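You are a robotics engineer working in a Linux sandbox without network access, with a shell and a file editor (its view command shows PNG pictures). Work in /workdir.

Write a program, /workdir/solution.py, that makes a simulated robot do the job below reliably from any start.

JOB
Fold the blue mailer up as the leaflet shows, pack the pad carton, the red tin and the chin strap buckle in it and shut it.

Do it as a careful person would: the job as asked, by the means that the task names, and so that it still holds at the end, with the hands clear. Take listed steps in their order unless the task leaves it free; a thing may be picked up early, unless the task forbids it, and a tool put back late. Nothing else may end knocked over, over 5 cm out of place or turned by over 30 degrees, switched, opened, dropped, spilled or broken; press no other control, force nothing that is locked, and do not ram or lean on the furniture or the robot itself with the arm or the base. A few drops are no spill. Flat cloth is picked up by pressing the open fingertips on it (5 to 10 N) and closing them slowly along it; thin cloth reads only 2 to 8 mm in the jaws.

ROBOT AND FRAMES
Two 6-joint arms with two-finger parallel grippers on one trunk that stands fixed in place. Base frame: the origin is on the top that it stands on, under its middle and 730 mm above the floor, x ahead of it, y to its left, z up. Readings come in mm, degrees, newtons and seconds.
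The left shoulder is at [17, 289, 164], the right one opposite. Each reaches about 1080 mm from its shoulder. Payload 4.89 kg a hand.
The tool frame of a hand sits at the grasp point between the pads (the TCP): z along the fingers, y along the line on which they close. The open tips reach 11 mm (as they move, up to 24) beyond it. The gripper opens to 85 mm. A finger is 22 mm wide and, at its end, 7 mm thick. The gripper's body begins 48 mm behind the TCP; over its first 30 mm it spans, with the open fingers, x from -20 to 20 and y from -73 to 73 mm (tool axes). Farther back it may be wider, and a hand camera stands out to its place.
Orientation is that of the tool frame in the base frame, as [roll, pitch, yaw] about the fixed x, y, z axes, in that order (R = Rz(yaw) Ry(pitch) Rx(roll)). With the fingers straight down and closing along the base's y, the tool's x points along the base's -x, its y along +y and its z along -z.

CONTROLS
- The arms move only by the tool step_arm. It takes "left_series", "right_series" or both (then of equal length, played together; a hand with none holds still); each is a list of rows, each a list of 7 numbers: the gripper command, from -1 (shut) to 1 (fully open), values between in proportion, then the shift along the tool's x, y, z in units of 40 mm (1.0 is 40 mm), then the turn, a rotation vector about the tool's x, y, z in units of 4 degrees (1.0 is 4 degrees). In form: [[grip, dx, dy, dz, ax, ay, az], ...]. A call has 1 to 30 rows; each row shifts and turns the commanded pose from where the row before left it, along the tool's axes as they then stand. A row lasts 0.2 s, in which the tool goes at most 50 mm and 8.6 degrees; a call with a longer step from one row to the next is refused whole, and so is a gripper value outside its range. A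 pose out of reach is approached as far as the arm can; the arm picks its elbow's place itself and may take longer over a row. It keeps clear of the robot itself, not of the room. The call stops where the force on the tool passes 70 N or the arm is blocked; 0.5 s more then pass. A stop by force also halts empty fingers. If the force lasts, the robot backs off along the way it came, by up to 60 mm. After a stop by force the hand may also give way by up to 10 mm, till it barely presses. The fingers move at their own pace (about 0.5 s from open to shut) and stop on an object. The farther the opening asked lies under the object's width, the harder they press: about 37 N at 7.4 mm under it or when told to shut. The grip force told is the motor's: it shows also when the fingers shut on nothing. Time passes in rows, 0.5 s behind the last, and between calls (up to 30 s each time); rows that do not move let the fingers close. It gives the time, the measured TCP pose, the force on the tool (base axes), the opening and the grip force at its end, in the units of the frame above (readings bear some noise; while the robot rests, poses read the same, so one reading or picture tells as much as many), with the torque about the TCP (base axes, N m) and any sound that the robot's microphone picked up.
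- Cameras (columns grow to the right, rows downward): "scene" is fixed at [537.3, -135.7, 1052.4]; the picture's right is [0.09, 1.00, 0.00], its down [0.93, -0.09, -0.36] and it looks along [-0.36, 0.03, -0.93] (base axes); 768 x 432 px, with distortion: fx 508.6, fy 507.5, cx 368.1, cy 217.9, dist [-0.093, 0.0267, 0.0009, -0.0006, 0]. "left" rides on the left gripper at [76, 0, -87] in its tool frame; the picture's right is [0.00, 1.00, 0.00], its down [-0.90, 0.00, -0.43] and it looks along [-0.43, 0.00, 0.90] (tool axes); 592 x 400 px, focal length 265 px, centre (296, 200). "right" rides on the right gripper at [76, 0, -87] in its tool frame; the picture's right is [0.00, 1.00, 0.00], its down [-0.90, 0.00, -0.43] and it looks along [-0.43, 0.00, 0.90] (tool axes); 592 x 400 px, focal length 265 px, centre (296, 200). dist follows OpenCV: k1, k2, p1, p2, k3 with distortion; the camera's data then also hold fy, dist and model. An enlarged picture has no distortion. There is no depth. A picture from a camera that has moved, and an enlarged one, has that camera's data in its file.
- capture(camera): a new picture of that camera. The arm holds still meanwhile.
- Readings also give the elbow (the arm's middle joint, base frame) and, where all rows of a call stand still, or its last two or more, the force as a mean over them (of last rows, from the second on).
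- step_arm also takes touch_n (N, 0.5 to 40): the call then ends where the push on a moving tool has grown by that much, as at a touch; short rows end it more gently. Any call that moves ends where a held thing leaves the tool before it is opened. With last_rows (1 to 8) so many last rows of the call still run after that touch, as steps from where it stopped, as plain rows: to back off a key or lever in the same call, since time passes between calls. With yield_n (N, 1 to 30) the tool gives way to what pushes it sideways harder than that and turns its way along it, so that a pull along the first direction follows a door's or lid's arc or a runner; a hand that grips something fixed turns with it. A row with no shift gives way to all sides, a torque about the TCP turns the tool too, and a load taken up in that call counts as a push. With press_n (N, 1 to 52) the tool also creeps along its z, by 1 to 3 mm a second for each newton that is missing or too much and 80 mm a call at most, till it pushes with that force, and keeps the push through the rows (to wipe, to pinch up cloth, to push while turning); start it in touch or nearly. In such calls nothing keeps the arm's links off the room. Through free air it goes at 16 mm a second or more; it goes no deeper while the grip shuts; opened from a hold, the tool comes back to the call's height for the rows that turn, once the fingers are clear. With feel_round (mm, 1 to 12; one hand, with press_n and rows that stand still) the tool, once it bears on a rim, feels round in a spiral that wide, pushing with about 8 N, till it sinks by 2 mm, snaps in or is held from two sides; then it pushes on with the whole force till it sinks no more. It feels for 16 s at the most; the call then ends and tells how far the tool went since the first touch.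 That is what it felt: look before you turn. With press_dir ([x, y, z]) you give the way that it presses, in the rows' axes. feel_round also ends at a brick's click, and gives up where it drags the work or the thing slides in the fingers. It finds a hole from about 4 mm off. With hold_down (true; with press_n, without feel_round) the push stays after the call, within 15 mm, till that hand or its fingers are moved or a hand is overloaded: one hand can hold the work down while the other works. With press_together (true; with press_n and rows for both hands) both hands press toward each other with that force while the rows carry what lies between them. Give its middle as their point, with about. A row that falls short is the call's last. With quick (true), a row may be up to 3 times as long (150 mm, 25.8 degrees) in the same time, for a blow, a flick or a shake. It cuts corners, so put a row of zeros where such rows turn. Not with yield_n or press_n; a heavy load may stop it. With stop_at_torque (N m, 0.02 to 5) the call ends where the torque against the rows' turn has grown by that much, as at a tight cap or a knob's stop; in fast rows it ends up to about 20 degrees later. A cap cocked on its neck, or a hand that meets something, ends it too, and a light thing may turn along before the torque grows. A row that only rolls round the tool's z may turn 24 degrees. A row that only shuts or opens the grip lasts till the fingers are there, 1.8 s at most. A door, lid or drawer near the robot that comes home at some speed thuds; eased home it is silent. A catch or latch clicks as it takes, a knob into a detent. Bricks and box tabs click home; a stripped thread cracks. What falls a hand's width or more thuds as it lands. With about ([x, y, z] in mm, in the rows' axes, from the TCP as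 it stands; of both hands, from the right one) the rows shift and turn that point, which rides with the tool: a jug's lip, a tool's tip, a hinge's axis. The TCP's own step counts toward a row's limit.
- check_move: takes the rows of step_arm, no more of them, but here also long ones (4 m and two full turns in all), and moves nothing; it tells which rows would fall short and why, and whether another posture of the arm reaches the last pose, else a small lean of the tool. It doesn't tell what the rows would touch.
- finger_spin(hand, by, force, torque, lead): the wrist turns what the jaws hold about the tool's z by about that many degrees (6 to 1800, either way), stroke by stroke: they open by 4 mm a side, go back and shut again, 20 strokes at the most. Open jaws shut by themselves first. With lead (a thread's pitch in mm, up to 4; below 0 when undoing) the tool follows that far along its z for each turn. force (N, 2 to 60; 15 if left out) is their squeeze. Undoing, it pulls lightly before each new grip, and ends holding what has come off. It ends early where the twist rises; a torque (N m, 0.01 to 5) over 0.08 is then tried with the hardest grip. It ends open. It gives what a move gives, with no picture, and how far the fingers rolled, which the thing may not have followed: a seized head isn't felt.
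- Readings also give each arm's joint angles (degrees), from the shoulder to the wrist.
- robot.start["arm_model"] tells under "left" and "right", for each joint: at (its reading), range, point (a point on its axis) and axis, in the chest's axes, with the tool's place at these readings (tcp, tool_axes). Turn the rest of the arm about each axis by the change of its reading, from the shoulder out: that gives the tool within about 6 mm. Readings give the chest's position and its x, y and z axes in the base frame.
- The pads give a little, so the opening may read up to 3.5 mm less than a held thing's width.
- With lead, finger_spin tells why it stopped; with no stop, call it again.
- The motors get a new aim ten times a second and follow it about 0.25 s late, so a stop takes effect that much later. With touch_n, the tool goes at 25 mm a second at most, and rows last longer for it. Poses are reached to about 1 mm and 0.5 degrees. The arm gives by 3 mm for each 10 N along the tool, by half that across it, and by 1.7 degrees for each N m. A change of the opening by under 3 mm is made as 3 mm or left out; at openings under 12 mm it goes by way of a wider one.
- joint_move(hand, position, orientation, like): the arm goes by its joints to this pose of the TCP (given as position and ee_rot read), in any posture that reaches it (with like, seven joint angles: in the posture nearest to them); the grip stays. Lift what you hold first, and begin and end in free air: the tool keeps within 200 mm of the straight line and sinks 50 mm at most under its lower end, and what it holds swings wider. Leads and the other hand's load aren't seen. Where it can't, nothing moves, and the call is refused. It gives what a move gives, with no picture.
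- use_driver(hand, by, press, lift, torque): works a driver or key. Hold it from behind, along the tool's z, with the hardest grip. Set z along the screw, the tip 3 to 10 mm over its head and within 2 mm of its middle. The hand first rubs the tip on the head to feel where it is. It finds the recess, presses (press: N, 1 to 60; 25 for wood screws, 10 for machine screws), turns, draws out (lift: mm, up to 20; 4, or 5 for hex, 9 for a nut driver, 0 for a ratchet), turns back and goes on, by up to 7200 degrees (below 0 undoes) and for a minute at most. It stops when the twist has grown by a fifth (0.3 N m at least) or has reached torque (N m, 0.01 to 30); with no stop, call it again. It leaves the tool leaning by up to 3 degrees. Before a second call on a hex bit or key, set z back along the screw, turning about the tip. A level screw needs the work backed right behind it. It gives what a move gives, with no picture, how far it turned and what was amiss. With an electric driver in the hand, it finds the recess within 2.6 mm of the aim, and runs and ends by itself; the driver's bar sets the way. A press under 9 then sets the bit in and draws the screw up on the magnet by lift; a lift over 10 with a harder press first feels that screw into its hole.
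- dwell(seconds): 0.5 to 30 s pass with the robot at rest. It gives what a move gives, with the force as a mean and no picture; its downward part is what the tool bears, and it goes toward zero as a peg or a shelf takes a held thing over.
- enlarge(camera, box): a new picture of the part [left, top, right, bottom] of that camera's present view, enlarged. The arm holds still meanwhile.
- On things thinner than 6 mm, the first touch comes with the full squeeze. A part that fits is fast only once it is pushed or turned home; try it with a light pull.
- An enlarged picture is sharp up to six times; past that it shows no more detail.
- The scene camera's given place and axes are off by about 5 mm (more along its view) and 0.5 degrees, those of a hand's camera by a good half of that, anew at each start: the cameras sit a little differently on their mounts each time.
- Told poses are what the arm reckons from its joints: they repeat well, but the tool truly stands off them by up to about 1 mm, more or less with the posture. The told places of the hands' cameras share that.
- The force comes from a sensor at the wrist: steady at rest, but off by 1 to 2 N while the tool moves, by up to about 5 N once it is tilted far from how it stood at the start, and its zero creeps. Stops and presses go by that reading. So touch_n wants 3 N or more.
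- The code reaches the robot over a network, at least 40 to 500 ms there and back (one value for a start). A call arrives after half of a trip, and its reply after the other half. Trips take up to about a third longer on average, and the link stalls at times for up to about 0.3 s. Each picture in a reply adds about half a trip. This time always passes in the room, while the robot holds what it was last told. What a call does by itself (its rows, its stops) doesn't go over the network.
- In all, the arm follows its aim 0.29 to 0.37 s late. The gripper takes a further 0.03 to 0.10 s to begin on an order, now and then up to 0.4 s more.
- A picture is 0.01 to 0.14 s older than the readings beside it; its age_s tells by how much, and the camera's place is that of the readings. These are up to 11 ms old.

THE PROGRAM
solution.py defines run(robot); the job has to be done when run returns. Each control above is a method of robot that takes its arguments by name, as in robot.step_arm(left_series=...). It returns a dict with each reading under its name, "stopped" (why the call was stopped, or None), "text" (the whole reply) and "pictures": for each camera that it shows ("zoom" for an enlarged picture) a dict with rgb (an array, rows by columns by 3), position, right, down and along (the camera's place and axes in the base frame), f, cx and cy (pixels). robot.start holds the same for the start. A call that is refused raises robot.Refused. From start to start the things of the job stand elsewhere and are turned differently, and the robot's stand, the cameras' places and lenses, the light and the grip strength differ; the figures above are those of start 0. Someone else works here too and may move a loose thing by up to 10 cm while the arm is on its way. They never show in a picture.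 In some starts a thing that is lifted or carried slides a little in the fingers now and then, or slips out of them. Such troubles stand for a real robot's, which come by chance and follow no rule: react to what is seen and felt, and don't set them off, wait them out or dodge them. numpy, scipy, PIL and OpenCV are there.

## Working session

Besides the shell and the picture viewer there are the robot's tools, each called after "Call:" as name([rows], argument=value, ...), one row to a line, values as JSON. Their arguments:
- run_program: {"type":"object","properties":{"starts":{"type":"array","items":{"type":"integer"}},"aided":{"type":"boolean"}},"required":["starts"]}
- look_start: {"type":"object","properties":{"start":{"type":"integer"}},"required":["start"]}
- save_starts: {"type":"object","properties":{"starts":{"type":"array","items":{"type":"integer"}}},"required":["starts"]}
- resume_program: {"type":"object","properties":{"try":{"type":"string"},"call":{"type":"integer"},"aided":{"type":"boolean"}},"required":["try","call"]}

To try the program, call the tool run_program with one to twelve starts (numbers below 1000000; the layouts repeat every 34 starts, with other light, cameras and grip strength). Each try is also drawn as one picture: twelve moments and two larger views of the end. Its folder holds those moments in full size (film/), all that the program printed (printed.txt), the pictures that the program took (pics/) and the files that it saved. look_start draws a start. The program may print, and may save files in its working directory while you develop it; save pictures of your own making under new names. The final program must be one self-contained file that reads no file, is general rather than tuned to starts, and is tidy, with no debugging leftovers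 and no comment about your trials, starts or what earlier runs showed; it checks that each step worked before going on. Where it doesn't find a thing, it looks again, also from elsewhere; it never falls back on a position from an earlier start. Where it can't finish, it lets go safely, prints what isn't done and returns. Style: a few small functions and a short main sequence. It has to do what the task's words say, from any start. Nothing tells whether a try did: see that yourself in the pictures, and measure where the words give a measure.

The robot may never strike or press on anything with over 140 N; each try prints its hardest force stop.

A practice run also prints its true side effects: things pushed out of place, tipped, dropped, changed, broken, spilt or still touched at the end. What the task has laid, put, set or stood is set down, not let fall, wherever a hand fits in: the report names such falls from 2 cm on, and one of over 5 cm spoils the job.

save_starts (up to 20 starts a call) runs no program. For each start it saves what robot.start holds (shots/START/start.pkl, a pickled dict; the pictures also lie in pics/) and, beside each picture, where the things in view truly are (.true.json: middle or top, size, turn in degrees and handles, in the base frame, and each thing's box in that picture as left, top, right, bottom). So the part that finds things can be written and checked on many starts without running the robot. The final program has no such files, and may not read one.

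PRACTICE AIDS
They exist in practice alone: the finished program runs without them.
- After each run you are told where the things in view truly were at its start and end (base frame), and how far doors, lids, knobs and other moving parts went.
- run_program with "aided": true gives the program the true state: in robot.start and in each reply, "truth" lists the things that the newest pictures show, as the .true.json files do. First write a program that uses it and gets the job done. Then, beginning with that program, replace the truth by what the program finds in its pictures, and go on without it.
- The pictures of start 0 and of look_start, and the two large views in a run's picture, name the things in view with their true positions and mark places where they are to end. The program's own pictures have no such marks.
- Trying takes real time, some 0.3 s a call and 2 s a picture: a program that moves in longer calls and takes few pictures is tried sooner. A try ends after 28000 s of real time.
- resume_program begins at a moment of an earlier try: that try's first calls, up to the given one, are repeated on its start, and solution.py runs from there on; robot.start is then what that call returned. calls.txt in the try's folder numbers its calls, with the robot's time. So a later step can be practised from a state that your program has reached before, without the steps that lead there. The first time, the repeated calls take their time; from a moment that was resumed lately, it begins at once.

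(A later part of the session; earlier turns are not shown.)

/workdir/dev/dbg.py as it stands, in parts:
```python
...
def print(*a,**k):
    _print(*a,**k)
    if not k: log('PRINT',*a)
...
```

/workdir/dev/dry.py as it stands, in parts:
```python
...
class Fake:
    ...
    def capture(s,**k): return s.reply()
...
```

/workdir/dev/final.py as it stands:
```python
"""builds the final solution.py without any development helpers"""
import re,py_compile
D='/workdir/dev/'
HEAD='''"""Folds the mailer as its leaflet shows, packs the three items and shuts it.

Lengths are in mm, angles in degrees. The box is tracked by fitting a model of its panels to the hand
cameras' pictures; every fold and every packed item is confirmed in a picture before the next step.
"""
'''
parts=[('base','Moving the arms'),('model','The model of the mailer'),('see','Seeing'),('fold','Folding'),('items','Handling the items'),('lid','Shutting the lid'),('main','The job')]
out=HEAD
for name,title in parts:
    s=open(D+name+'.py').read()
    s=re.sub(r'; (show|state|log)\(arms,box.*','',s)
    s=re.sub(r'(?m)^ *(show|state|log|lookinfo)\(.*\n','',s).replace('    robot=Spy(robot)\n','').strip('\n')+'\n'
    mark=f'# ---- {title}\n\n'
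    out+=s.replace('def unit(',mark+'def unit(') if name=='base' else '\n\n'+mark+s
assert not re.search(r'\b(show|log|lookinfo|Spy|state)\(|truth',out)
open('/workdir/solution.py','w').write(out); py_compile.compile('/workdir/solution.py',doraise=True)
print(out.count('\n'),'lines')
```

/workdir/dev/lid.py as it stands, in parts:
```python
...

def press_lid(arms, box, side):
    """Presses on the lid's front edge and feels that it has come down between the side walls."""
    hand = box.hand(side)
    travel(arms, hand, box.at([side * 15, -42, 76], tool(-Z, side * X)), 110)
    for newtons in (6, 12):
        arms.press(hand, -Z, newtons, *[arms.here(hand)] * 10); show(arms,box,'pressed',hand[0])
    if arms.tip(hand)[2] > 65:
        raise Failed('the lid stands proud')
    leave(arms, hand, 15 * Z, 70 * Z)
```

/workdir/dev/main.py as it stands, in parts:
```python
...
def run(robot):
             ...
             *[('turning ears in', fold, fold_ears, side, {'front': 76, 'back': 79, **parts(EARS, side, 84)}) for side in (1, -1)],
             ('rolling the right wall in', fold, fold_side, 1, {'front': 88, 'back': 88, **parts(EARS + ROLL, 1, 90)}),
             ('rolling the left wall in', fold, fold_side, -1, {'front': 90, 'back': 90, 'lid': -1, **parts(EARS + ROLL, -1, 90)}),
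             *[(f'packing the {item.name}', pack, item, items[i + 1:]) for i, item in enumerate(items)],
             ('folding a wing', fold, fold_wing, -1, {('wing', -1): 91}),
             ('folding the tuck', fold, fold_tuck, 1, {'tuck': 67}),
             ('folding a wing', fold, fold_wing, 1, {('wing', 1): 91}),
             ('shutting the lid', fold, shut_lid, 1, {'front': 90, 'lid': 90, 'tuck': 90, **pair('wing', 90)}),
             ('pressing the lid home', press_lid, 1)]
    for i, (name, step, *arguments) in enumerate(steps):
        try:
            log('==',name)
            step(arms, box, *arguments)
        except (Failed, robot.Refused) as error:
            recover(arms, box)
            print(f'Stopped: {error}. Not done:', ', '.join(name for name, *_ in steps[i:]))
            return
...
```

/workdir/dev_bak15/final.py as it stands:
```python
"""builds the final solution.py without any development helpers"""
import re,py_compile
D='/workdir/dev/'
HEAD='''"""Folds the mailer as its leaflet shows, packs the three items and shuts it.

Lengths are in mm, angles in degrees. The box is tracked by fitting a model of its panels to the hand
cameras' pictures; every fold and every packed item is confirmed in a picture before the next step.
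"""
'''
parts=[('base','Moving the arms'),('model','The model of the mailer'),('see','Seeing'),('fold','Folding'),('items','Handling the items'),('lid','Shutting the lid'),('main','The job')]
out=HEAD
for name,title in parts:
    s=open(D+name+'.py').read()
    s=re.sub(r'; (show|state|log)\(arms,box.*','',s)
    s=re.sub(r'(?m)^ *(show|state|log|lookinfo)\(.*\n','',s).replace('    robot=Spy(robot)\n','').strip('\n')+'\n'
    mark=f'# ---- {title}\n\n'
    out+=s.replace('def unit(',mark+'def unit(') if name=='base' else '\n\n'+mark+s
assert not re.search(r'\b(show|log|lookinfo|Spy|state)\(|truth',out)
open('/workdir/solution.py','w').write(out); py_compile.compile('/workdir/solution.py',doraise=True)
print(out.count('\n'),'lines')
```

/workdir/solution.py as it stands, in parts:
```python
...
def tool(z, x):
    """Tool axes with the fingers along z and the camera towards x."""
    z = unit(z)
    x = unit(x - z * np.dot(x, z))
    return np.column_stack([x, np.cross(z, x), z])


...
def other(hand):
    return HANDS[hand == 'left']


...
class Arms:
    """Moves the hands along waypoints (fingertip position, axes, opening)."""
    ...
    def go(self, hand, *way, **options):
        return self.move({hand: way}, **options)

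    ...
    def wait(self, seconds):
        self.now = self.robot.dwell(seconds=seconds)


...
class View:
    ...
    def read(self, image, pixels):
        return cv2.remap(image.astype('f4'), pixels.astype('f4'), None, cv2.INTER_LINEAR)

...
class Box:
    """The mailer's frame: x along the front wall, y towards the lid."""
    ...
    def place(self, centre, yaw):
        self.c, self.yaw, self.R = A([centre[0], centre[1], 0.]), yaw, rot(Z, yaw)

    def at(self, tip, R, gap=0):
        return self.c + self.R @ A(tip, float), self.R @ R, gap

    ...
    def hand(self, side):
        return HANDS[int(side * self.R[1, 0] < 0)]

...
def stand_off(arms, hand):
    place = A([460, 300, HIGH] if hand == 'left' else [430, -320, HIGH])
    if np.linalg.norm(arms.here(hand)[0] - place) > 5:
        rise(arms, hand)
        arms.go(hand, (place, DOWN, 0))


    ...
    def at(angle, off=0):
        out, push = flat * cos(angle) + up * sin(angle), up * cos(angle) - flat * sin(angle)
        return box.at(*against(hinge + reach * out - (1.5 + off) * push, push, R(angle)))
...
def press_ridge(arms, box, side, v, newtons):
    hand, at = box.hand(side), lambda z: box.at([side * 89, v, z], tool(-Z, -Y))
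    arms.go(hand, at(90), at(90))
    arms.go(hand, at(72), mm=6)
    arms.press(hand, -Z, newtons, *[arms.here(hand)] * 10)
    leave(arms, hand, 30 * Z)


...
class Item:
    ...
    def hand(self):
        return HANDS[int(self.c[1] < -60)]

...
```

Call:
resume_program(try="103_start528", call=425, aided=true)

```text
start 528: the program ran to its end; ended at 1270 s after 23 calls; force stops 0; side effects: none; picture: runs/104_start528/film.png
truly, at the start (base frame, mm): blue mailer middle [242.0, -80.0, 2.0], turned 99.0 degrees; pad carton middle [261.0, -421.0, 9.0], turned -144.0 degrees; blue mailer inside top [238.0, -81.0, 3.0], turned 99.0 degrees; red tin middle [81.0, 88.0, 9.0], turned 111.0 degrees; chin strap buckle middle [117.0, 250.0, 8.0], turned 59.0 degrees; blue mailer right front ear middle [309.0, 47.0, 2.0], turned to -0.0 degrees (shut 90.0, open 0.0); blue mailer front wall middle [328.0, -66.0, 2.0], turned to 0.0 degrees (shut 90.0, open 0.0); blue mailer left inner wall middle [274.0, -272.0, 2.0], turned to 0.0 degrees (shut 90.0, open 0.0); blue mailer left front ear middle [346.0, -180.0, 2.0], turned to -0.0 degrees (shut 90.0, open 0.0); blue mailer right outer wall middle [221.0, 43.0, 2.0], turned to -0.0 degrees (shut 90.0, open 0.0); blue mailer left wall top middle [268.0, -238.0, 2.0], turned to 0.0 degrees (shut 90.0, open 0.0); blue mailer right wall top middle [216.0, 77.0, 2.0], turned to 0.0 degrees (shut 90.0, open 0.0); blue mailer right inner wall middle [210.0, 111.0, 2.0], turned to 0.0 degrees (shut 90.0, open 0.0); blue mailer left outer wall middle [262.0, -204.0, 2.0], turned to -0.0 degrees (shut 90.0, open 0.0); vice screw bar middle [380.0, 428.0, 216.0], turned to -0.0 degrees (shut 0.0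, open 200.0); blue mailer right back ear middle [138.0, 19.0, 2.0], turned to 0.0 degrees (shut 90.0, open 0.0)
truly, at the end (base frame, mm): blue mailer middle [263.0, -51.0, 2.0], turned -76.0 degrees; blue mailer right wall top middle [285.0, -138.0, 64.0], turned to 93.1 degrees (shut 90.0, open 0.0); vice screw bar middle [380.0, 428.0, 216.0], turned to -0.0 degrees (shut 0.0, open 200.0); blue mailer lid middle [264.0, -51.0, 62.0], turned to 91.4 degrees (shut 90.0, open 0.0); blue mailer right lid wing middle [284.0, -130.0, 39.0], turned to 90.9 degrees (shut 90.0, open 0.0); blue mailer right inner wall middle [284.0, -134.0, 33.0], turned to 86.2 degrees (shut 90.0, open 0.0); blue mailer right outer wall middle [286.0, -141.0, 33.0], turned to 89.6 degrees (shut 90.0, open 0.0); blue mailer right front ear middle [254.0, -146.0, 32.0], turned to 89.5 degrees (shut 90.0, open 0.0); blue mailer back wall middle [317.0, -37.0, 33.0], turned to 90.9 degrees (shut 90.0, open 0.0); blue mailer tuck flap middle [211.0, -64.0, 32.0], turned to 88.1 degrees (shut 90.0, open 0.0); blue mailer front wall middle [208.0, -65.0, 33.0], turned to 89.4 degrees (shut 90.0, open 0.0); vice jaw middle [380.0, 503.0, 240.0], slid to -0.0 (shut 0.0, open 80.0); blue mailer left wall top middle [241.0, 37.0, 65.0], turned to 86.0 degrees (shut 90.0, open 0.0); blue mailer left lid wing middle [244.0, 29.0, 39.0], turned to 89.9 degrees (shut 90.0, open 0.0); blue mailer left inner wall middle [242.0, 33.0, 34.0], turned to 93.4 degrees (shut 90.0, open 0.0); blue mailer left outer wall middle [240.0, 40.0, 33.0], turned to 89.6 degrees (shut 90.0, open 0.0)
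truly, parts that move: blue mailer right front ear turns from 90 (shut) to 0 (open) degrees: -0 at the start, -24.9 to 143.6 on the way, 89.5 at the end; blue mailer front wall turns from 90 (shut) to 0 (open) degrees: 0 at the start, 0 to 145.4 on the way, 89.4 at the end; blue mailer left inner wall turns from 90 (shut) to 0 (open) degrees: 0 at the start, 0 to 108.3 on the way, 93.4 at the end; blue mailer left front ear turns from 90 (shut) to 0 (open) degrees: -0 at the start, -24.9 to 144.3 on the way, 89.5 at the end; blue mailer right outer wall turns from 90 (shut) to 0 (open) degrees: -0 at the start, -0 to 91 on the way, 89.6 at the end; blue mailer left wall top turns from 90 (shut) to 0 (open) degrees: 0 at the start, -0.7 to 99.5 on the way, 86 at the end; blue mailer right wall top turns from 90 (shut) to 0 (open) degrees: 0 at the start, 0 to 94.1 on the way, 93.1 at the end; blue mailer right inner wall turns from 90 (shut) to 0 (open) degrees: 0 at the start, 0 to 109.8 on the way, 86.2 at the end
before clicks 0 [('blue mailer right wall top', {}), ('blue mailer right inner wall', {})]
after 18 clicks 0 [('blue mailer right wall top', {}), ('blue mailer right inner wall', {})]
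after 28 clicks 0 [('blue mailer right wall top', {}), ('blue mailer right inner wall', {})]
after 40 clicks 0 [('blue mailer right wall top', {}), ('blue mailer right inner wall', {})]
```

```bash
cd /workdir && cp solution.py tmp/exp_ridge.py && cp tmp/final_v7.py solution.py
```

```text
(no output)
```

```bash
cd /workdir && cp tmp/final_v7.py solution.py && cat >> solution.py <<'E'


def run(robot):
    arms, box = Arms(robot), Box()
    box.place((262.5, -51), -76)
    box.edge = 350
    def tell(label):
        r = robot.capture(camera='right')
        print(label, 'clicks', arms.clicks, [str(t)[:330] for t in r.get('truth', []) if 'right wall top' in str(t.get('name'))])
    up = lambda: arms.go('right', box.at([89, 0, 200], tool(-Z, -Y), 0))
    up(); tell('before')
    for n in (8, 12, 18, 23, 28):
        press_ridge(arms, box, 1, 0, n)
        up(); arms.wait(5); tell(f'after {n}')
E
```

```text
(no output)
```

Call:
resume_program(try="103_start528", call=425, aided=true)

```text
start 528: the program ran to its end; ended at 1288 s after 37 calls; force stops 0; side effects: none; picture: runs/105_start528/film.png
truly, at the start (base frame, mm): blue mailer middle [242.0, -80.0, 2.0], turned 99.0 degrees; pad carton middle [261.0, -421.0, 9.0], turned -144.0 degrees; blue mailer inside top [238.0, -81.0, 3.0], turned 99.0 degrees; red tin middle [81.0, 88.0, 9.0], turned 111.0 degrees; chin strap buckle middle [117.0, 250.0, 8.0], turned 59.0 degrees; blue mailer right front ear middle [309.0, 47.0, 2.0], turned to -0.0 degrees (shut 90.0, open 0.0); blue mailer front wall middle [328.0, -66.0, 2.0], turned to 0.0 degrees (shut 90.0, open 0.0); blue mailer left inner wall middle [274.0, -272.0, 2.0], turned to 0.0 degrees (shut 90.0, open 0.0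); blue mailer left front ear middle [346.0, -180.0, 2.0], turned to -0.0 degrees (shut 90.0, open 0.0); blue mailer right outer wall middle [221.0, 43.0, 2.0], turned to -0.0 degrees (shut 90.0, open 0.0); blue mailer left wall top middle [268.0, -238.0, 2.0], turned to 0.0 degrees (shut 90.0, open 0.0); blue mailer right wall top middle [216.0, 77.0, 2.0], turned to 0.0 degrees (shut 90.0, open 0.0); blue mailer right inner wall middle [210.0, 111.0, 2.0], turned to 0.0 degrees (shut 90.0, open 0.0); blue mailer left outer wall middle [262.0, -204.0, 2.0], turned to -0.0 degrees (shut 90.0, open 0.0); vice screw bar middle [380.0, 428.0, 216.0], turned to -0.0 degrees (shut 0.0, open 200.0); blue mailer right back ear middle [138.0, 19.0, 2.0], turned to 0.0 degrees (shut 90.0, open 0.0)
truly, at the end (base frame, mm): blue mailer middle [263.0, -51.0, 2.0], turned -76.0 degrees; blue mailer right wall top middle [285.0, -138.0, 64.0], turned to 91.2 degrees (shut 90.0, open 0.0); vice screw bar middle [380.0, 428.0, 216.0], turned to -0.0 degrees (shut 0.0, open 200.0); blue mailer lid middle [264.0, -50.0, 62.0], turned to 91.4 degrees (shut 90.0, open 0.0); blue mailer right lid wing middle [284.0, -129.0, 39.0], turned to 90.9 degrees (shut 90.0, open 0.0); blue mailer right inner wall middle [284.0, -134.0, 33.0], turned to 88.2 degrees (shut 90.0, open 0.0); blue mailer right outer wall middle [286.0, -141.0, 33.0], turned to 89.6 degrees (shut 90.0, open 0.0); blue mailer back wall middle [317.0, -37.0, 33.0], turned to 90.9 degrees (shut 90.0, open 0.0); blue mailer tuck flap middle [211.0, -64.0, 32.0], turned to 88.2 degrees (shut 90.0, open 0.0); blue mailer front wall middle [208.0, -65.0, 33.0], turned to 89.4 degrees (shut 90.0, open 0.0); vice jaw middle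 [380.0, 503.0, 240.0], slid to -0.0 (shut 0.0, open 80.0); blue mailer left wall top middle [241.0, 37.0, 65.0], turned to 86.0 degrees (shut 90.0, open 0.0); blue mailer left lid wing middle [244.0, 29.0, 39.0], turned to 89.9 degrees (shut 90.0, open 0.0); blue mailer left inner wall middle [242.0, 33.0, 34.0], turned to 93.4 degrees (shut 90.0, open 0.0); blue mailer left outer wall middle [240.0, 40.0, 33.0], turned to 89.6 degrees (shut 90.0, open 0.0); sanding block middle [710.0, 628.0, 185.0], turned -6.0 degrees
truly, parts that move: blue mailer right front ear turns from 90 (shut) to 0 (open) degrees: -0 at the start, -0 to -0 on the way, -0 at the end; blue mailer front wall turns from 90 (shut) to 0 (open) degrees: 0 at the start, 0 to 89.4 on the way, 89.4 at the end; blue mailer left inner wall turns from 90 (shut) to 0 (open) degrees: 0 at the start, 0 to 93.4 on the way, 93.4 at the end; blue mailer left front ear turns from 90 (shut) to 0 (open) degrees: -0 at the start, -0 to 89.5 on the way, 89.5 at the end; blue mailer right outer wall turns from 90 (shut) to 0 (open) degrees: -0 at the start, -0 to 90.4 on the way, 89.6 at the end; blue mailer left wall top turns from 90 (shut) to 0 (open) degrees: 0 at the start, 0 to 86 on the way, 86 at the end; blue mailer right wall top turns from 90 (shut) to 0 (open) degrees: 0 at the start, 0 to 92.3 on the way, 91.2 at the end; blue mailer right inner wall turns from 90 (shut) to 0 (open) degrees: 0 at the start, 0 to 97.6 on the way, 88.2 at the end
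before clicks 0 ["{'name': 'blue mailer right wall top', 'centre': [284.0, -138.0, 65.0], 'moves': 'turns', 'axis': [-0.97, -0.24, 0.0], 'pivot': [285.0, -142.0, 65.0], 'now': 81.7, 'shut_open': [90.0, 0.0]}"]
after 8 clicks 0 ["{'name': 'blue mailer right wall top', 'centre': [285.0, -138.0, 65.0], 'moves': 'turns', 'axis': [-0.97, -0.24, 0.0], 'pivot': [285.0, -142.0, 65.0], 'now': 81.7, 'shut_open': [90.0, 0.0]}"]
after 12 clicks 0 ["{'name': 'blue mailer right wall top', 'centre': [285.0, -138.0, 65.0], 'moves': 'turns', 'axis': [-0.97, -0.24, 0.0], 'pivot': [286.0, -142.0, 65.0], 'now': 82.7, 'shut_open': [90.0, 0.0]}"]
after 18 clicks 0 ["{'name': 'blue mailer right wall top', 'centre': [285.0, -138.0, 65.0], 'moves': 'turns', 'axis': [-0.97, -0.24, 0.0], 'pivot': [286.0, -142.0, 65.0], 'now': 87.7, 'shut_open': [90.0, 0.0]}"]
after 23 clicks 0 ["{'name': 'blue mailer right wall top', 'centre': [285.0, -138.0, 65.0], 'moves': 'turns', 'axis': [-0.97, -0.24, 0.0], 'pivot': [286.0, -142.0, 65.0], 'now': 89.3, 'shut_open': [90.0, 0.0]}"]
after 28 clicks 0 ["{'name': 'blue mailer right wall top', 'centre': [285.0, -138.0, 64.0], 'moves': 'turns', 'axis': [-0.97, -0.25, 0.0], 'pivot': [286.0, -142.0, 65.0], 'now': 91.2, 'shut_open': [90.0, 0.0]}"]
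```

```bash
cd /workdir && cp solution.py tmp/exp_ridge.py && cp tmp/final_v7.py solution.py
```

```text
(no output)
```

```bash
cd /workdir && python3 - <<'E'
s=open('dev/lid.py').read()
old='def press_lid(arms, box, side):'
new='''def level_wall(arms, box, side):
    """Presses the top of a side wall level, which sets its tabs deep in their slots."""
    stand_off(arms, other(box.hand(side)))
    press_ridge(arms, box, side, 0, 25)


def press_lid(arms, box, side):'''
assert s.count(old)==1
open('dev/lid.py','w').write(s.replace(old,new))
s=open('dev/main.py').read()
old="             ('pressing the lid home', press_lid, 1)]"
new="             *[('levelling a side wall', level_wall, side) for side in (-1, 1)],\n"+old
assert s.count(old)==1
open('dev/main.py','w').write(s.replace(old,new))
E
python3 dev/final.py; diff tmp/final_v7.py solution.py; cp solution.py tmp/final_v8.py; cp -r dev dev_bak16
```

```text
1431 lines
1360a1361,1366
> def level_wall(arms, box, side):
>     """Presses the top of a side wall level, which sets its tabs deep in their slots."""
>     stand_off(arms, other(box.hand(side)))
>     press_ridge(arms, box, side, 0, 25)
> 
> 
1413a1420
>              *[('levelling a side wall', level_wall, side) for side in (-1, 1)],
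```

Call:
run_program(starts=[537,538,539,540,541,542,543,544,545,546,562,553])

```text
start 537: the program ran to its end; ended at 1096 s after 425 calls; force stops 1, the hardest at 70 N; side effects: none; picture: runs/106_start537/film.png
truly, at the start (base frame, mm): blue mailer middle [246.0, -157.0, 2.0], turned 55.0 degrees; pad carton middle [273.0, -511.0, 9.0], turned -122.0 degrees; blue mailer inside top [242.0, -155.0, 3.0], turned 55.0 degrees; chin strap buckle middle [104.0, 205.0, 8.0], turned -42.0 degrees; blue mailer right inner wall middle [358.0, 2.0, 2.0], turned to 0.0 degrees (shut 90.0, open 0.0); blue mailer right wall top middle [338.0, -26.0, 2.0], turned to 0.0 degrees (shut 90.0, open 0.0); blue mailer right outer wall middle [318.0, -55.0, 2.0], turned to -0.0 degrees (shut 90.0, open 0.0); blue mailer right front ear middle [383.0, -113.0, 2.0], turned to -0.0 degrees (shut 90.0, open 0.0); blue mailer right back ear middle [241.0, -13.0, 2.0], turned to 0.0 degrees (shut 90.0, open 0.0); blue mailer front wall middle [317.0, -208.0, 2.0], turned to 0.0 degrees (shut 90.0, open 0.0); blue mailer back wall middle [174.0, -106.0, 2.0], turned to -0.0 degrees (shut 90.0, open 0.0); vice screw bar middle [430.0, 378.0, 216.0], turned to -0.0 degrees (shut 0.0, open 200.0); blue mailer lid middle [103.0, -57.0, 2.0], turned to -0.0 degrees (shut 90.0, open 0.0); blue mailer left front ear middle [250.0, -301.0, 2.0], turned to -0.0 degrees (shut 90.0, open 0.0); blue mailer left outer wall middle [174.0, -259.0, 2.0], turned to -0.0 degrees (shut 90.0, open 0.0)
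truly, at the end (base frame, mm): blue mailer middle [309.0, -50.0, 2.0], turned -76.0 degrees; pad carton middle [317.0, -101.0, 12.0], turned 19.0 degrees; blue mailer inside top [313.0, -49.0, 3.0], turned -76.0 degrees; red tin middle [314.0, 9.0, 12.0], turned -35.0 degrees; chin strap buckle middle [296.0, -41.0, 11.0], turned -165.0 degrees; vice screw bar middle [430.0, 378.0, 216.0], turned to -0.0 degrees (shut 0.0, open 200.0); vice jaw middle [430.0, 452.0, 240.0], slid to -0.0 (shut 0.0, open 80.0); blue mailer right wall top middle [331.0, -138.0, 64.0], turned to 92.1 degrees (shut 90.0, open 0.0); blue mailer right outer wall middle [331.0, -141.0, 33.0], turned to 89.6 degrees (shut 90.0, open 0.0); blue mailer right lid wing middle [330.0, -129.0, 39.0], turned to 90.7 degrees (shut 90.0, open 0.0); blue mailer right inner wall middle [330.0, -134.0, 33.0], turned to 87.2 degrees (shut 90.0, open 0.0); blue mailer right front ear middle [300.0, -146.0, 32.0], turned to 89.5 degrees (shut 90.0, open 0.0); blue mailer lid middle [309.0, -50.0, 62.0], turned to 91.5 degrees (shut 90.0, open 0.0); blue mailer back wall middle [363.0, -37.0, 33.0], turned to 90.9 degrees (shut 90.0, open 0.0); blue mailer left wall top middle [287.0, 37.0, 64.0], turned to 92.8 degrees (shut 90.0, open 0.0); blue mailer tuck flap middle [257.0, -63.0, 32.0], turned to 88.1 degrees (shut 90.0, open 0.0)
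truly, parts that move: blue mailer right inner wall turns from 90 (shut) to 0 (open) degrees: 0 at the start, 0 to 110.4 on the way, 87.2 at the end; blue mailer right wall top turns from 90 (shut) to 0 (open) degrees: 0 at the start, 0 to 99 on the way, 92.1 at the end; blue mailer right outer wall turns from 90 (shut) to 0 (open) degrees: -0 at the start, -0 to 90.4 on the way, 89.6 at the end; blue mailer right front ear turns from 90 (shut) to 0 (open) degrees: -0 at the start, -27.9 to 145.6 on the way, 89.5 at the end; blue mailer right back ear turns from 90 (shut) to 0 (open) degrees: 0 at the start, -44.8 to 146.7 on the way, 89.5 at the end; blue mailer front wall turns from 90 (shut) to 0 (open) degrees: 0 at the start, 0 to 146.8 on the way, 89.4 at the end; blue mailer back wall turns from 90 (shut) to 0 (open) degrees: -0 at the start, -0 to 152.2 on the way, 90.9 at the end; vice screw bar turns from 0 (shut) to 200 (open) degrees: -0 at the start, -0 to -0 on the way, -0 at the end
Interrupted: stopped in row 1 (right hand): the force on the tool passed its limit at 70 N (the readings are from after the stop); the commanded pose is now the measured one
The mailer is folded, packed and shut.

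start 538: the program ran to its end; ended at 1015 s after 432 calls; force stops 0; side effects: none; picture: runs/106_start538/film.png
truly, at the start (base frame, mm): blue mailer middle [302.0, 55.0, 2.0], turned 84.0 degrees; pad carton middle [176.0, -262.0, 9.0], turned 109.0 degrees; blue mailer inside top [298.0, 56.0, 3.0], turned 84.0 degrees; red tin middle [313.0, 329.0, 9.0], turned 176.0 degrees; chin strap buckle middle [124.0, 272.0, 8.0], turned 122.0 degrees; vice screw bar middle [430.0, 528.0, 216.0], turned to -0.0 degrees (shut 0.0, open 200.0); blue mailer front wall middle [389.0, 46.0, 2.0], turned to -0.0 degrees (shut 90.0, open 0.0); blue mailer left front ear middle [375.0, -69.0, 2.0], turned to -0.0 degrees (shut 90.0, open 0.0); blue mailer right inner wall middle [323.0, 248.0, 2.0], turned to 0.0 degrees (shut 90.0, open 0.0); blue mailer right front ear middle [401.0, 160.0, 2.0], turned to -0.0 degrees (shut 90.0, open 0.0); blue mailer left outer wall middle [288.0, -69.0, 2.0], turned to -0.0 degrees (shut 90.0, open 0.0); blue mailer left wall top middle [284.0, -104.0, 2.0], turned to 0.0 degrees (shut 90.0, open 0.0); blue mailer right wall top middle [320.0, 214.0, 2.0], turned to 0.0 degrees (shut 90.0, open 0.0); sanding block middle [760.0, 728.0, 185.0], turned -6.0 degrees; blue mailer left inner wall middle [280.0, -138.0, 2.0], turned to 0.0 degrees (shut 90.0, open 0.0); blue mailer right outer wall middle [316.0, 180.0, 2.0], turned to -0.0 degrees (shut 90.0, open 0.0)
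truly, at the end (base frame, mm): blue mailer middle [309.0, -50.0, 2.0], turned -76.0 degrees; pad carton middle [325.0, -97.0, 12.0], turned -159.0 degrees; blue mailer inside top [313.0, -49.0, 3.0], turned -76.0 degrees; red tin middle [315.0, 11.0, 12.0], turned 111.0 degrees; chin strap buckle middle [297.0, -41.0, 11.0], turned 16.0 degrees; vice screw bar middle [430.0, 528.0, 216.0], turned to -0.0 degrees (shut 0.0, open 200.0); blue mailer right wall top middle [331.0, -138.0, 64.0], turned to 93.6 degrees (shut 90.0, open 0.0); vice jaw middle [430.0, 602.0, 240.0], slid to -0.0 (shut 0.0, open 80.0); blue mailer right outer wall middle [332.0, -141.0, 33.0], turned to 89.6 degrees (shut 90.0, open 0.0); blue mailer right lid wing middle [330.0, -129.0, 39.0], turned to 90.7 degrees (shut 90.0, open 0.0); blue mailer right inner wall middle [330.0, -134.0, 33.0], turned to 85.7 degrees (shut 90.0, open 0.0); blue mailer right front ear middle [300.0, -145.0, 32.0], turned to 89.5 degrees (shut 90.0, open 0.0); blue mailer lid middle [310.0, -50.0, 62.0], turned to 91.5 degrees (shut 90.0, open 0.0); blue mailer back wall middle [364.0, -37.0, 33.0], turned to 90.9 degrees (shut 90.0, open 0.0); blue mailer left wall top middle [288.0, 37.0, 64.0], turned to 92.6 degrees (shut 90.0, open 0.0); blue mailer tuck flap middle [257.0, -63.0, 32.0], turned to 88.1 degrees (shut 90.0, open 0.0)
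truly, parts that move: vice screw bar turns from 0 (shut) to 200 (open) degrees: -0 at the start, -0 to -0 on the way, -0 at the end; blue mailer front wall turns from 90 (shut) to 0 (open) degrees: -0 at the start, -0 to 146 on the way, 89.4 at the end; blue mailer left front ear turns from 90 (shut) to 0 (open) degrees: -0 at the start, -26.6 to 144.7 on the way, 89.5 at the end; blue mailer right inner wall turns from 90 (shut) to 0 (open) degrees: 0 at the start, 0 to 110.7 on the way, 85.7 at the end; blue mailer right front ear turns from 90 (shut) to 0 (open) degrees: -0 at the start, -26.6 to 144.8 on the way, 89.5 at the end; blue mailer left outer wall turns from 90 (shut) to 0 (open) degrees: -0 at the start, -0 to 90.4 on the way, 89.6 at the end; blue mailer left wall top turns from 90 (shut) to 0 (open) degrees: 0 at the start, -0.8 to 99.5 on the way, 92.6 at the end; blue mailer right wall top turns from 90 (shut) to 0 (open) degrees: 0 at the start, 0 to 98.5 on the way, 93.6 at the end
The mailer is folded, packed and shut.

start 539: the program ran to its end; ended at 1086 s after 442 calls; force stops 0; side effects: none; picture: runs/106_start539/film.png
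truly, at the start (base frame, mm): blue mailer middle [161.0, 23.0, 2.0], turned 84.0 degrees; pad carton middle [20.0, -285.0, 9.0], turned 103.0 degrees; blue mailer inside top [157.0, 23.0, 3.0], turned 84.0 degrees; red tin middle [179.0, 269.0, 9.0], turned 63.0 degrees; chin strap buckle middle [105.0, 258.0, 8.0], turned 74.0 degrees; vice screw bar middle [380.0, 528.0, 216.0], turned to -0.0 degrees (shut 0.0, open 200.0); vice jaw middle [380.0, 602.0, 240.0], slid to -0.0 (shut 0.0, open 80.0); sanding block middle [710.0, 728.0, 185.0], turned -6.0 degrees; left finishing bench drawer middle [671.0, 796.0, 48.0], slid to 0.0 (shut 0.0, open 415.0); blue mailer front wall middle [248.0, 14.0, 2.0], turned to 0.0 degrees (shut 90.0, open 0.0); blue mailer left front ear middle [236.0, -100.0, 2.0], turned to -0.0 degrees (shut 90.0, open 0.0); blue mailer right front ear middle [259.0, 128.0, 2.0], turned to -0.0 degrees (shut 90.0, open 0.0)
truly, at the end (base frame, mm): blue mailer middle [260.0, -51.0, 2.0], turned -76.0 degrees; pad carton middle [272.0, -103.0, 12.0], turned -161.0 degrees; blue mailer inside top [264.0, -50.0, 3.0], turned -76.0 degrees; red tin middle [271.0, 8.0, 12.0], turned -128.0 degrees; chin strap buckle middle [252.0, -42.0, 11.0], turned 14.0 degrees; vice screw bar middle [380.0, 528.0, 216.0], turned to -0.0 degrees (shut 0.0, open 200.0); vice jaw middle [380.0, 602.0, 240.0], slid to -0.0 (shut 0.0, open 80.0); blue mailer right wall top middle [281.0, -139.0, 64.0], turned to 92.8 degrees (shut 90.0, open 0.0); blue mailer right outer wall middle [282.0, -142.0, 33.0], turned to 89.6 degrees (shut 90.0, open 0.0); blue mailer right lid wing middle [280.0, -131.0, 39.0], turned to 90.3 degrees (shut 90.0, open 0.0);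 blue mailer right inner wall middle [280.0, -135.0, 33.0], turned to 86.6 degrees (shut 90.0, open 0.0); blue mailer right front ear middle [250.0, -147.0, 32.0], turned to 89.5 degrees (shut 90.0, open 0.0); blue mailer lid middle [260.0, -51.0, 62.0], turned to 91.5 degrees (shut 90.0, open 0.0); blue mailer back wall middle [314.0, -38.0, 33.0], turned to 90.9 degrees (shut 90.0, open 0.0); blue mailer left wall top middle [238.0, 36.0, 64.0], turned to 92.1 degrees (shut 90.0, open 0.0); blue mailer tuck flap middle [207.0, -64.0, 32.0], turned to 88.1 degrees (shut 90.0, open 0.0)
truly, parts that move: vice screw bar turns from 0 (shut) to 200 (open) degrees: -0 at the start, -0 to -0 on the way, -0 at the end; vice jaw slides from 0 (shut) to 80 (open) mm: -0 at the start, -0 to -0 on the way, -0 at the end; left finishing bench drawer slides from 0 (shut) to 415 (open) mm: 0 at the start, 0 to 0 on the way, 0 at the end; blue mailer front wall turns from 90 (shut) to 0 (open) degrees: 0 at the start, 0 to 145.8 on the way, 89.4 at the end; blue mailer left front ear turns from 90 (shut) to 0 (open) degrees: -0 at the start, -25.9 to 145 on the way, 89.5 at the end; blue mailer right front ear turns from 90 (shut) to 0 (open) degrees: -0 at the start, -25.9 to 146.2 on the way, 89.5 at the end; blue mailer right outer wall turns from 90 (shut) to 0 (open) degrees: -0 at the start, -0 to 90.4 on the way, 89.6 at the end; blue mailer right wall top turns from 90 (shut) to 0 (open) degrees: 0 at the start, -0.1 to 99 on the way, 92.8 at the end
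The mailer is folded, packed and shut.

start 540: the program ran to its end; ended at 973 s after 407 calls; force stops 0; side effects: none; picture: runs/106_start540/film.png
truly, at the start (base frame, mm): blue mailer middle [173.0, 13.0, 2.0], turned 98.0 degrees; pad carton middle [11.0, -234.0, 9.0], turned -52.0 degrees; blue mailer inside top [169.0, 13.0, 3.0], turned 98.0 degrees; red tin middle [277.0, 174.0, 9.0], turned 93.0 degrees; chin strap buckle middle [227.0, 290.0, 8.0], turned -59.0 degrees; vice screw bar middle [380.0, 528.0, 216.0], turned to -0.0 degrees (shut 0.0, open 200.0); vice jaw middle [380.0, 602.0, 240.0], slid to -0.0 (shut 0.0, open 80.0); sanding block middle [710.0, 728.0, 185.0], turned -6.0 degrees; left finishing bench drawer middle [671.0, 796.0, 48.0], slid to 0.0 (shut 0.0, open 415.0); blue mailer left front ear middle [275.0, -89.0, 2.0], turned to -0.0 degrees (shut 90.0, open 0.0); paint brush middle [870.0, 808.0, 177.0], turned -82.0 degrees; blue mailer front wall middle [260.0, 25.0, 2.0], turned to 0.0 degrees (shut 90.0, open 0.0)
truly, at the end (base frame, mm): blue mailer middle [261.0, -49.0, 2.0], turned -76.0 degrees; pad carton middle [272.0, -97.0, 12.0], turned 20.0 degrees; blue mailer inside top [265.0, -48.0, 3.0], turned -76.0 degrees; red tin middle [266.0, 11.0, 12.0], turned 41.0 degrees; chin strap buckle middle [249.0, -38.0, 11.0], turned -163.0 degrees; vice screw bar middle [380.0, 528.0, 216.0], turned to -0.0 degrees (shut 0.0, open 200.0); vice jaw middle [380.0, 602.0, 240.0], slid to -0.0 (shut 0.0, open 80.0); blue mailer right wall top middle [283.0, -137.0, 65.0], turned to 90.1 degrees (shut 90.0, open 0.0); blue mailer right outer wall middle [284.0, -140.0, 33.0], turned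 to 89.6 degrees (shut 90.0, open 0.0); blue mailer right lid wing middle [282.0, -128.0, 39.0], turned to 90.8 degrees (shut 90.0, open 0.0); blue mailer right inner wall middle [282.0, -133.0, 34.0], turned to 89.2 degrees (shut 90.0, open 0.0); blue mailer right front ear middle [252.0, -144.0, 32.0], turned to 89.5 degrees (shut 90.0, open 0.0); blue mailer lid middle [261.0, -49.0, 62.0], turned to 91.5 degrees (shut 90.0, open 0.0); blue mailer back wall middle [315.0, -35.0, 33.0], turned to 90.9 degrees (shut 90.0, open 0.0); blue mailer left wall top middle [239.0, 38.0, 64.0], turned to 92.8 degrees (shut 90.0, open 0.0); blue mailer tuck flap middle [209.0, -62.0, 32.0], turned to 88.1 degrees (shut 90.0, open 0.0)
truly, parts that move: vice screw bar turns from 0 (shut) to 200 (open) degrees: -0 at the start, -0 to -0 on the way, -0 at the end; vice jaw slides from 0 (shut) to 80 (open) mm: -0 at the start, -0 to -0 on the way, -0 at the end; left finishing bench drawer slides from 0 (shut) to 415 (open) mm: 0 at the start, 0 to 0 on the way, 0 at the end; blue mailer left front ear turns from 90 (shut) to 0 (open) degrees: -0 at the start, -25 to 143.4 on the way, 89.5 at the end; blue mailer front wall turns from 90 (shut) to 0 (open) degrees: 0 at the start, 0 to 145.5 on the way, 89.3 at the end; blue mailer right front ear turns from 90 (shut) to 0 (open) degrees: -0 at the start, -25 to 144.4 on the way, 89.5 at the end; blue mailer right outer wall turns from 90 (shut) to 0 (open) degrees: -0 at the start, -0 to 90.4 on the way, 89.6 at the end; blue mailer right wall top turns from 90 (shut) to 0 (open) degrees: 0 at the start, 0 to 98.9 on the way, 90.1 at the end
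The mailer is folded, packed and shut.

start 541: the program ran to its end; ended at 1060 s after 455 calls; force stops 0; side effects: none; picture: runs/106_start541/film.png
truly, at the start (base frame, mm): blue mailer middle [280.0, -154.0, 2.0], turned 71.0 degrees; pad carton middle [280.0, -492.0, 9.0], turned -48.0 degrees; blue mailer inside top [276.0, -152.0, 3.0], turned 71.0 degrees; red tin middle [316.0, 119.0, 9.0], turned 178.0 degrees; chin strap buckle middle [149.0, 129.0, 8.0], turned -116.0 degrees; blue mailer right front ear middle [399.0, -74.0, 2.0], turned to -0.0 degrees (shut 90.0, open 0.0); blue mailer right inner wall middle [344.0, 30.0, 2.0], turned to 0.0 degrees (shut 90.0, open 0.0); blue mailer right wall top middle [333.0, -3.0, 2.0], turned to 0.0 degrees (shut 90.0, open 0.0); blue mailer right outer wall middle [321.0, -36.0, 2.0], turned to -0.0 degrees (shut 90.0, open 0.0); blue mailer front wall middle [362.0, -183.0, 2.0], turned to 0.0 degrees (shut 90.0, open 0.0); blue mailer right back ear middle [236.0, -16.0, 2.0], turned to 0.0 degrees (shut 90.0, open 0.0); blue mailer left front ear middle [323.0, -291.0, 2.0], turned to -0.0 degrees (shut 90.0, open 0.0)
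truly, at the end (base frame, mm): blue mailer middle [308.0, -50.0, 2.0], turned -76.0 degrees; pad carton middle [316.0, -102.0, 12.0], turned 14.0 degrees; blue mailer inside top [312.0, -49.0, 3.0], turned -76.0 degrees; red tin middle [315.0, 10.0, 12.0], turned 22.0 degrees; chin strap buckle middle [299.0, -40.0, 11.0], turned -163.0 degrees; blue mailer right wall top middle [330.0, -138.0, 64.0], turned to 93.5 degrees (shut 90.0, open 0.0); blue mailer right outer wall middle [331.0, -141.0, 33.0], turned to 89.6 degrees (shut 90.0, open 0.0); blue mailer right lid wing middle [329.0, -129.0, 39.0], turned to 90.8 degrees (shut 90.0, open 0.0); blue mailer right inner wall middle [329.0, -134.0, 33.0], turned to 85.8 degrees (shut 90.0, open 0.0); blue mailer right front ear middle [299.0, -145.0, 32.0], turned to 89.5 degrees (shut 90.0, open 0.0); blue mailer lid middle [309.0, -50.0, 62.0], turned to 91.5 degrees (shut 90.0, open 0.0); blue mailer back wall middle [363.0, -37.0, 33.0], turned to 90.9 degrees (shut 90.0, open 0.0); blue mailer left wall top middle [287.0, 37.0, 65.0], turned to 90.5 degrees (shut 90.0, open 0.0); blue mailer tuck flap middle [256.0, -63.0, 32.0], turned to 88.1 degrees (shut 90.0, open 0.0); blue mailer front wall middle [253.0, -64.0, 33.0], turned to 89.3 degrees (shut 90.0, open 0.0); blue mailer left outer wall middle [286.0, 41.0, 33.0], turned to 89.6 degrees (shut 90.0, open 0.0)
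truly, parts that move: blue mailer right front ear turns from 90 (shut) to 0 (open) degrees: -0 at the start, -27.9 to 144.3 on the way, 89.5 at the end; blue mailer right inner wall turns from 90 (shut) to 0 (open) degrees: 0 at the start, 0 to 110.3 on the way, 85.8 at the end; blue mailer right wall top turns from 90 (shut) to 0 (open) degrees: 0 at the start, 0 to 99 on the way, 93.5 at the end; blue mailer right outer wall turns from 90 (shut) to 0 (open) degrees: -0 at the start, -0 to 90.4 on the way, 89.6 at the end; blue mailer front wall turns from 90 (shut) to 0 (open) degrees: 0 at the start, 0 to 146.6 on the way, 89.3 at the end; blue mailer right back ear turns from 90 (shut) to 0 (open) degrees: 0 at the start, -41 to 147.2 on the way, 89.5 at the end; blue mailer left front ear turns from 90 (shut) to 0 (open) degrees: -0 at the start, -27.9 to 144.8 on the way, 89.5 at the end; blue mailer left outer wall turns from 90 (shut) to 0 (open) degrees: -0 at the start, -0 to 90.4 on the way, 89.6 at the end
The mailer is folded, packed and shut.

start 542: the program ran to its end; ended at 1290 s after 520 calls; force stops 0; side effects: none; picture: runs/106_start542/film.png
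truly, at the start (base frame, mm): blue mailer middle [287.0, -54.0, 2.0], turned 97.0 degrees; pad carton middle [216.0, -365.0, 9.0], turned -136.0 degrees; blue mailer inside top [283.0, -55.0, 3.0], turned 97.0 degrees; red tin middle [156.0, 158.0, 9.0], turned -5.0 degrees; chin strap buckle middle [2.0, 209.0, 8.0], turned -143.0 degrees; blue mailer left front ear middle [387.0, -157.0, 2.0], turned to -0.0 degrees (shut 90.0, open 0.0); blue mailer left inner wall middle [311.0, -247.0, 2.0], turned to 0.0 degrees (shut 90.0, open 0.0); blue mailer left wall top middle [307.0, -213.0, 2.0], turned to 0.0 degrees (shut 90.0, open 0.0); blue mailer left outer wall middle [303.0, -178.0, 2.0], turned to -0.0 degrees (shut 90.0, open 0.0); blue mailer right front ear middle [358.0, 71.0, 2.0], turned to -0.0 degrees (shut 90.0, open 0.0); blue mailer front wall middle [374.0, -43.0, 2.0], turned to 0.0 degrees (shut 90.0, open 0.0); vice jaw middle [430.0, 552.0, 240.0], slid to -0.0 (shut 0.0, open 80.0); blue mailer right inner wall middle [262.0, 138.0, 2.0], turned to 0.0 degrees (shut 90.0, open 0.0); blue mailer right wall top middle [266.0, 104.0, 2.0], turned to 0.0 degrees (shut 90.0, open 0.0); blue mailer right outer wall middle [271.0, 70.0, 2.0], turned to -0.0 degrees (shut 90.0, open 0.0); blue mailer left back ear middle [215.0, -179.0, 2.0], turned to 0.0 degrees (shut 90.0, open 0.0)
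truly, at the end (base frame, mm): blue mailer middle [309.0, -50.0, 2.0], turned -76.0 degrees; pad carton middle [317.0, -102.0, 12.0], turned 15.0 degrees; blue mailer inside top [313.0, -49.0, 3.0], turned -76.0 degrees; red tin middle [316.0, 9.0, 12.0], turned -178.0 degrees; chin strap buckle middle [297.0, -41.0, 11.0], turned -165.0 degrees; vice jaw middle [430.0, 552.0, 240.0], slid to -0.0 (shut 0.0, open 80.0); blue mailer right wall top middle [331.0, -137.0, 64.0], turned to 93.4 degrees (shut 90.0, open 0.0); blue mailer right outer wall middle [332.0, -141.0, 33.0], turned to 89.6 degrees (shut 90.0, open 0.0); blue mailer right lid wing middle [330.0, -129.0, 39.0], turned to 91.0 degrees (shut 90.0, open 0.0); blue mailer right inner wall middle [330.0, -134.0, 33.0], turned to 85.9 degrees (shut 90.0, open 0.0); blue mailer right front ear middle [300.0, -145.0, 32.0], turned to 89.5 degrees (shut 90.0, open 0.0); blue mailer lid middle [310.0, -50.0, 62.0], turned to 91.5 degrees (shut 90.0, open 0.0); blue mailer back wall middle [363.0, -36.0, 33.0], turned to 90.9 degrees (shut 90.0, open 0.0); blue mailer left wall top middle [287.0, 38.0, 64.0], turned to 92.6 degrees (shut 90.0, open 0.0); blue mailer tuck flap middle [257.0, -63.0, 32.0], turned to 88.1 degrees (shut 90.0, open 0.0); blue mailer front wall middle [254.0, -64.0, 33.0], turned to 89.3 degrees (shut 90.0, open 0.0)
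truly, parts that move: blue mailer left front ear turns from 90 (shut) to 0 (open) degrees: -0 at the start, -24.8 to 143.8 on the way, 89.5 at the end; blue mailer left inner wall turns from 90 (shut) to 0 (open) degrees: 0 at the start, 0 to 108.6 on the way, 86.7 at the end; blue mailer left wall top turns from 90 (shut) to 0 (open) degrees: 0 at the start, -0.7 to 99.5 on the way, 92.6 at the end; blue mailer left outer wall turns from 90 (shut) to 0 (open) degrees: -0 at the start, -0.2 to 90.4 on the way, 89.6 at the end; blue mailer right front ear turns from 90 (shut) to 0 (open) degrees: -0 at the start, -24.8 to 144.3 on the way, 89.5 at the end; blue mailer front wall turns from 90 (shut) to 0 (open) degrees: 0 at the start, 0 to 145.4 on the way, 89.3 at the end; vice jaw slides from 0 (shut) to 80 (open) mm: -0 at the start, -0 to -0 on the way, -0 at the end; blue mailer right inner wall turns from 90 (shut) to 0 (open) degrees: 0 at the start, 0 to 107.8 on the way, 85.9 at the end
Interrupted: the side wall has not creased
The chin strap buckle has slipped from the fingers.
The mailer is folded, packed and shut.

start 543: the program ran to its end; ended at 1033 s after 435 calls; force stops 0; side effects: none; picture: runs/106_start543/film.png
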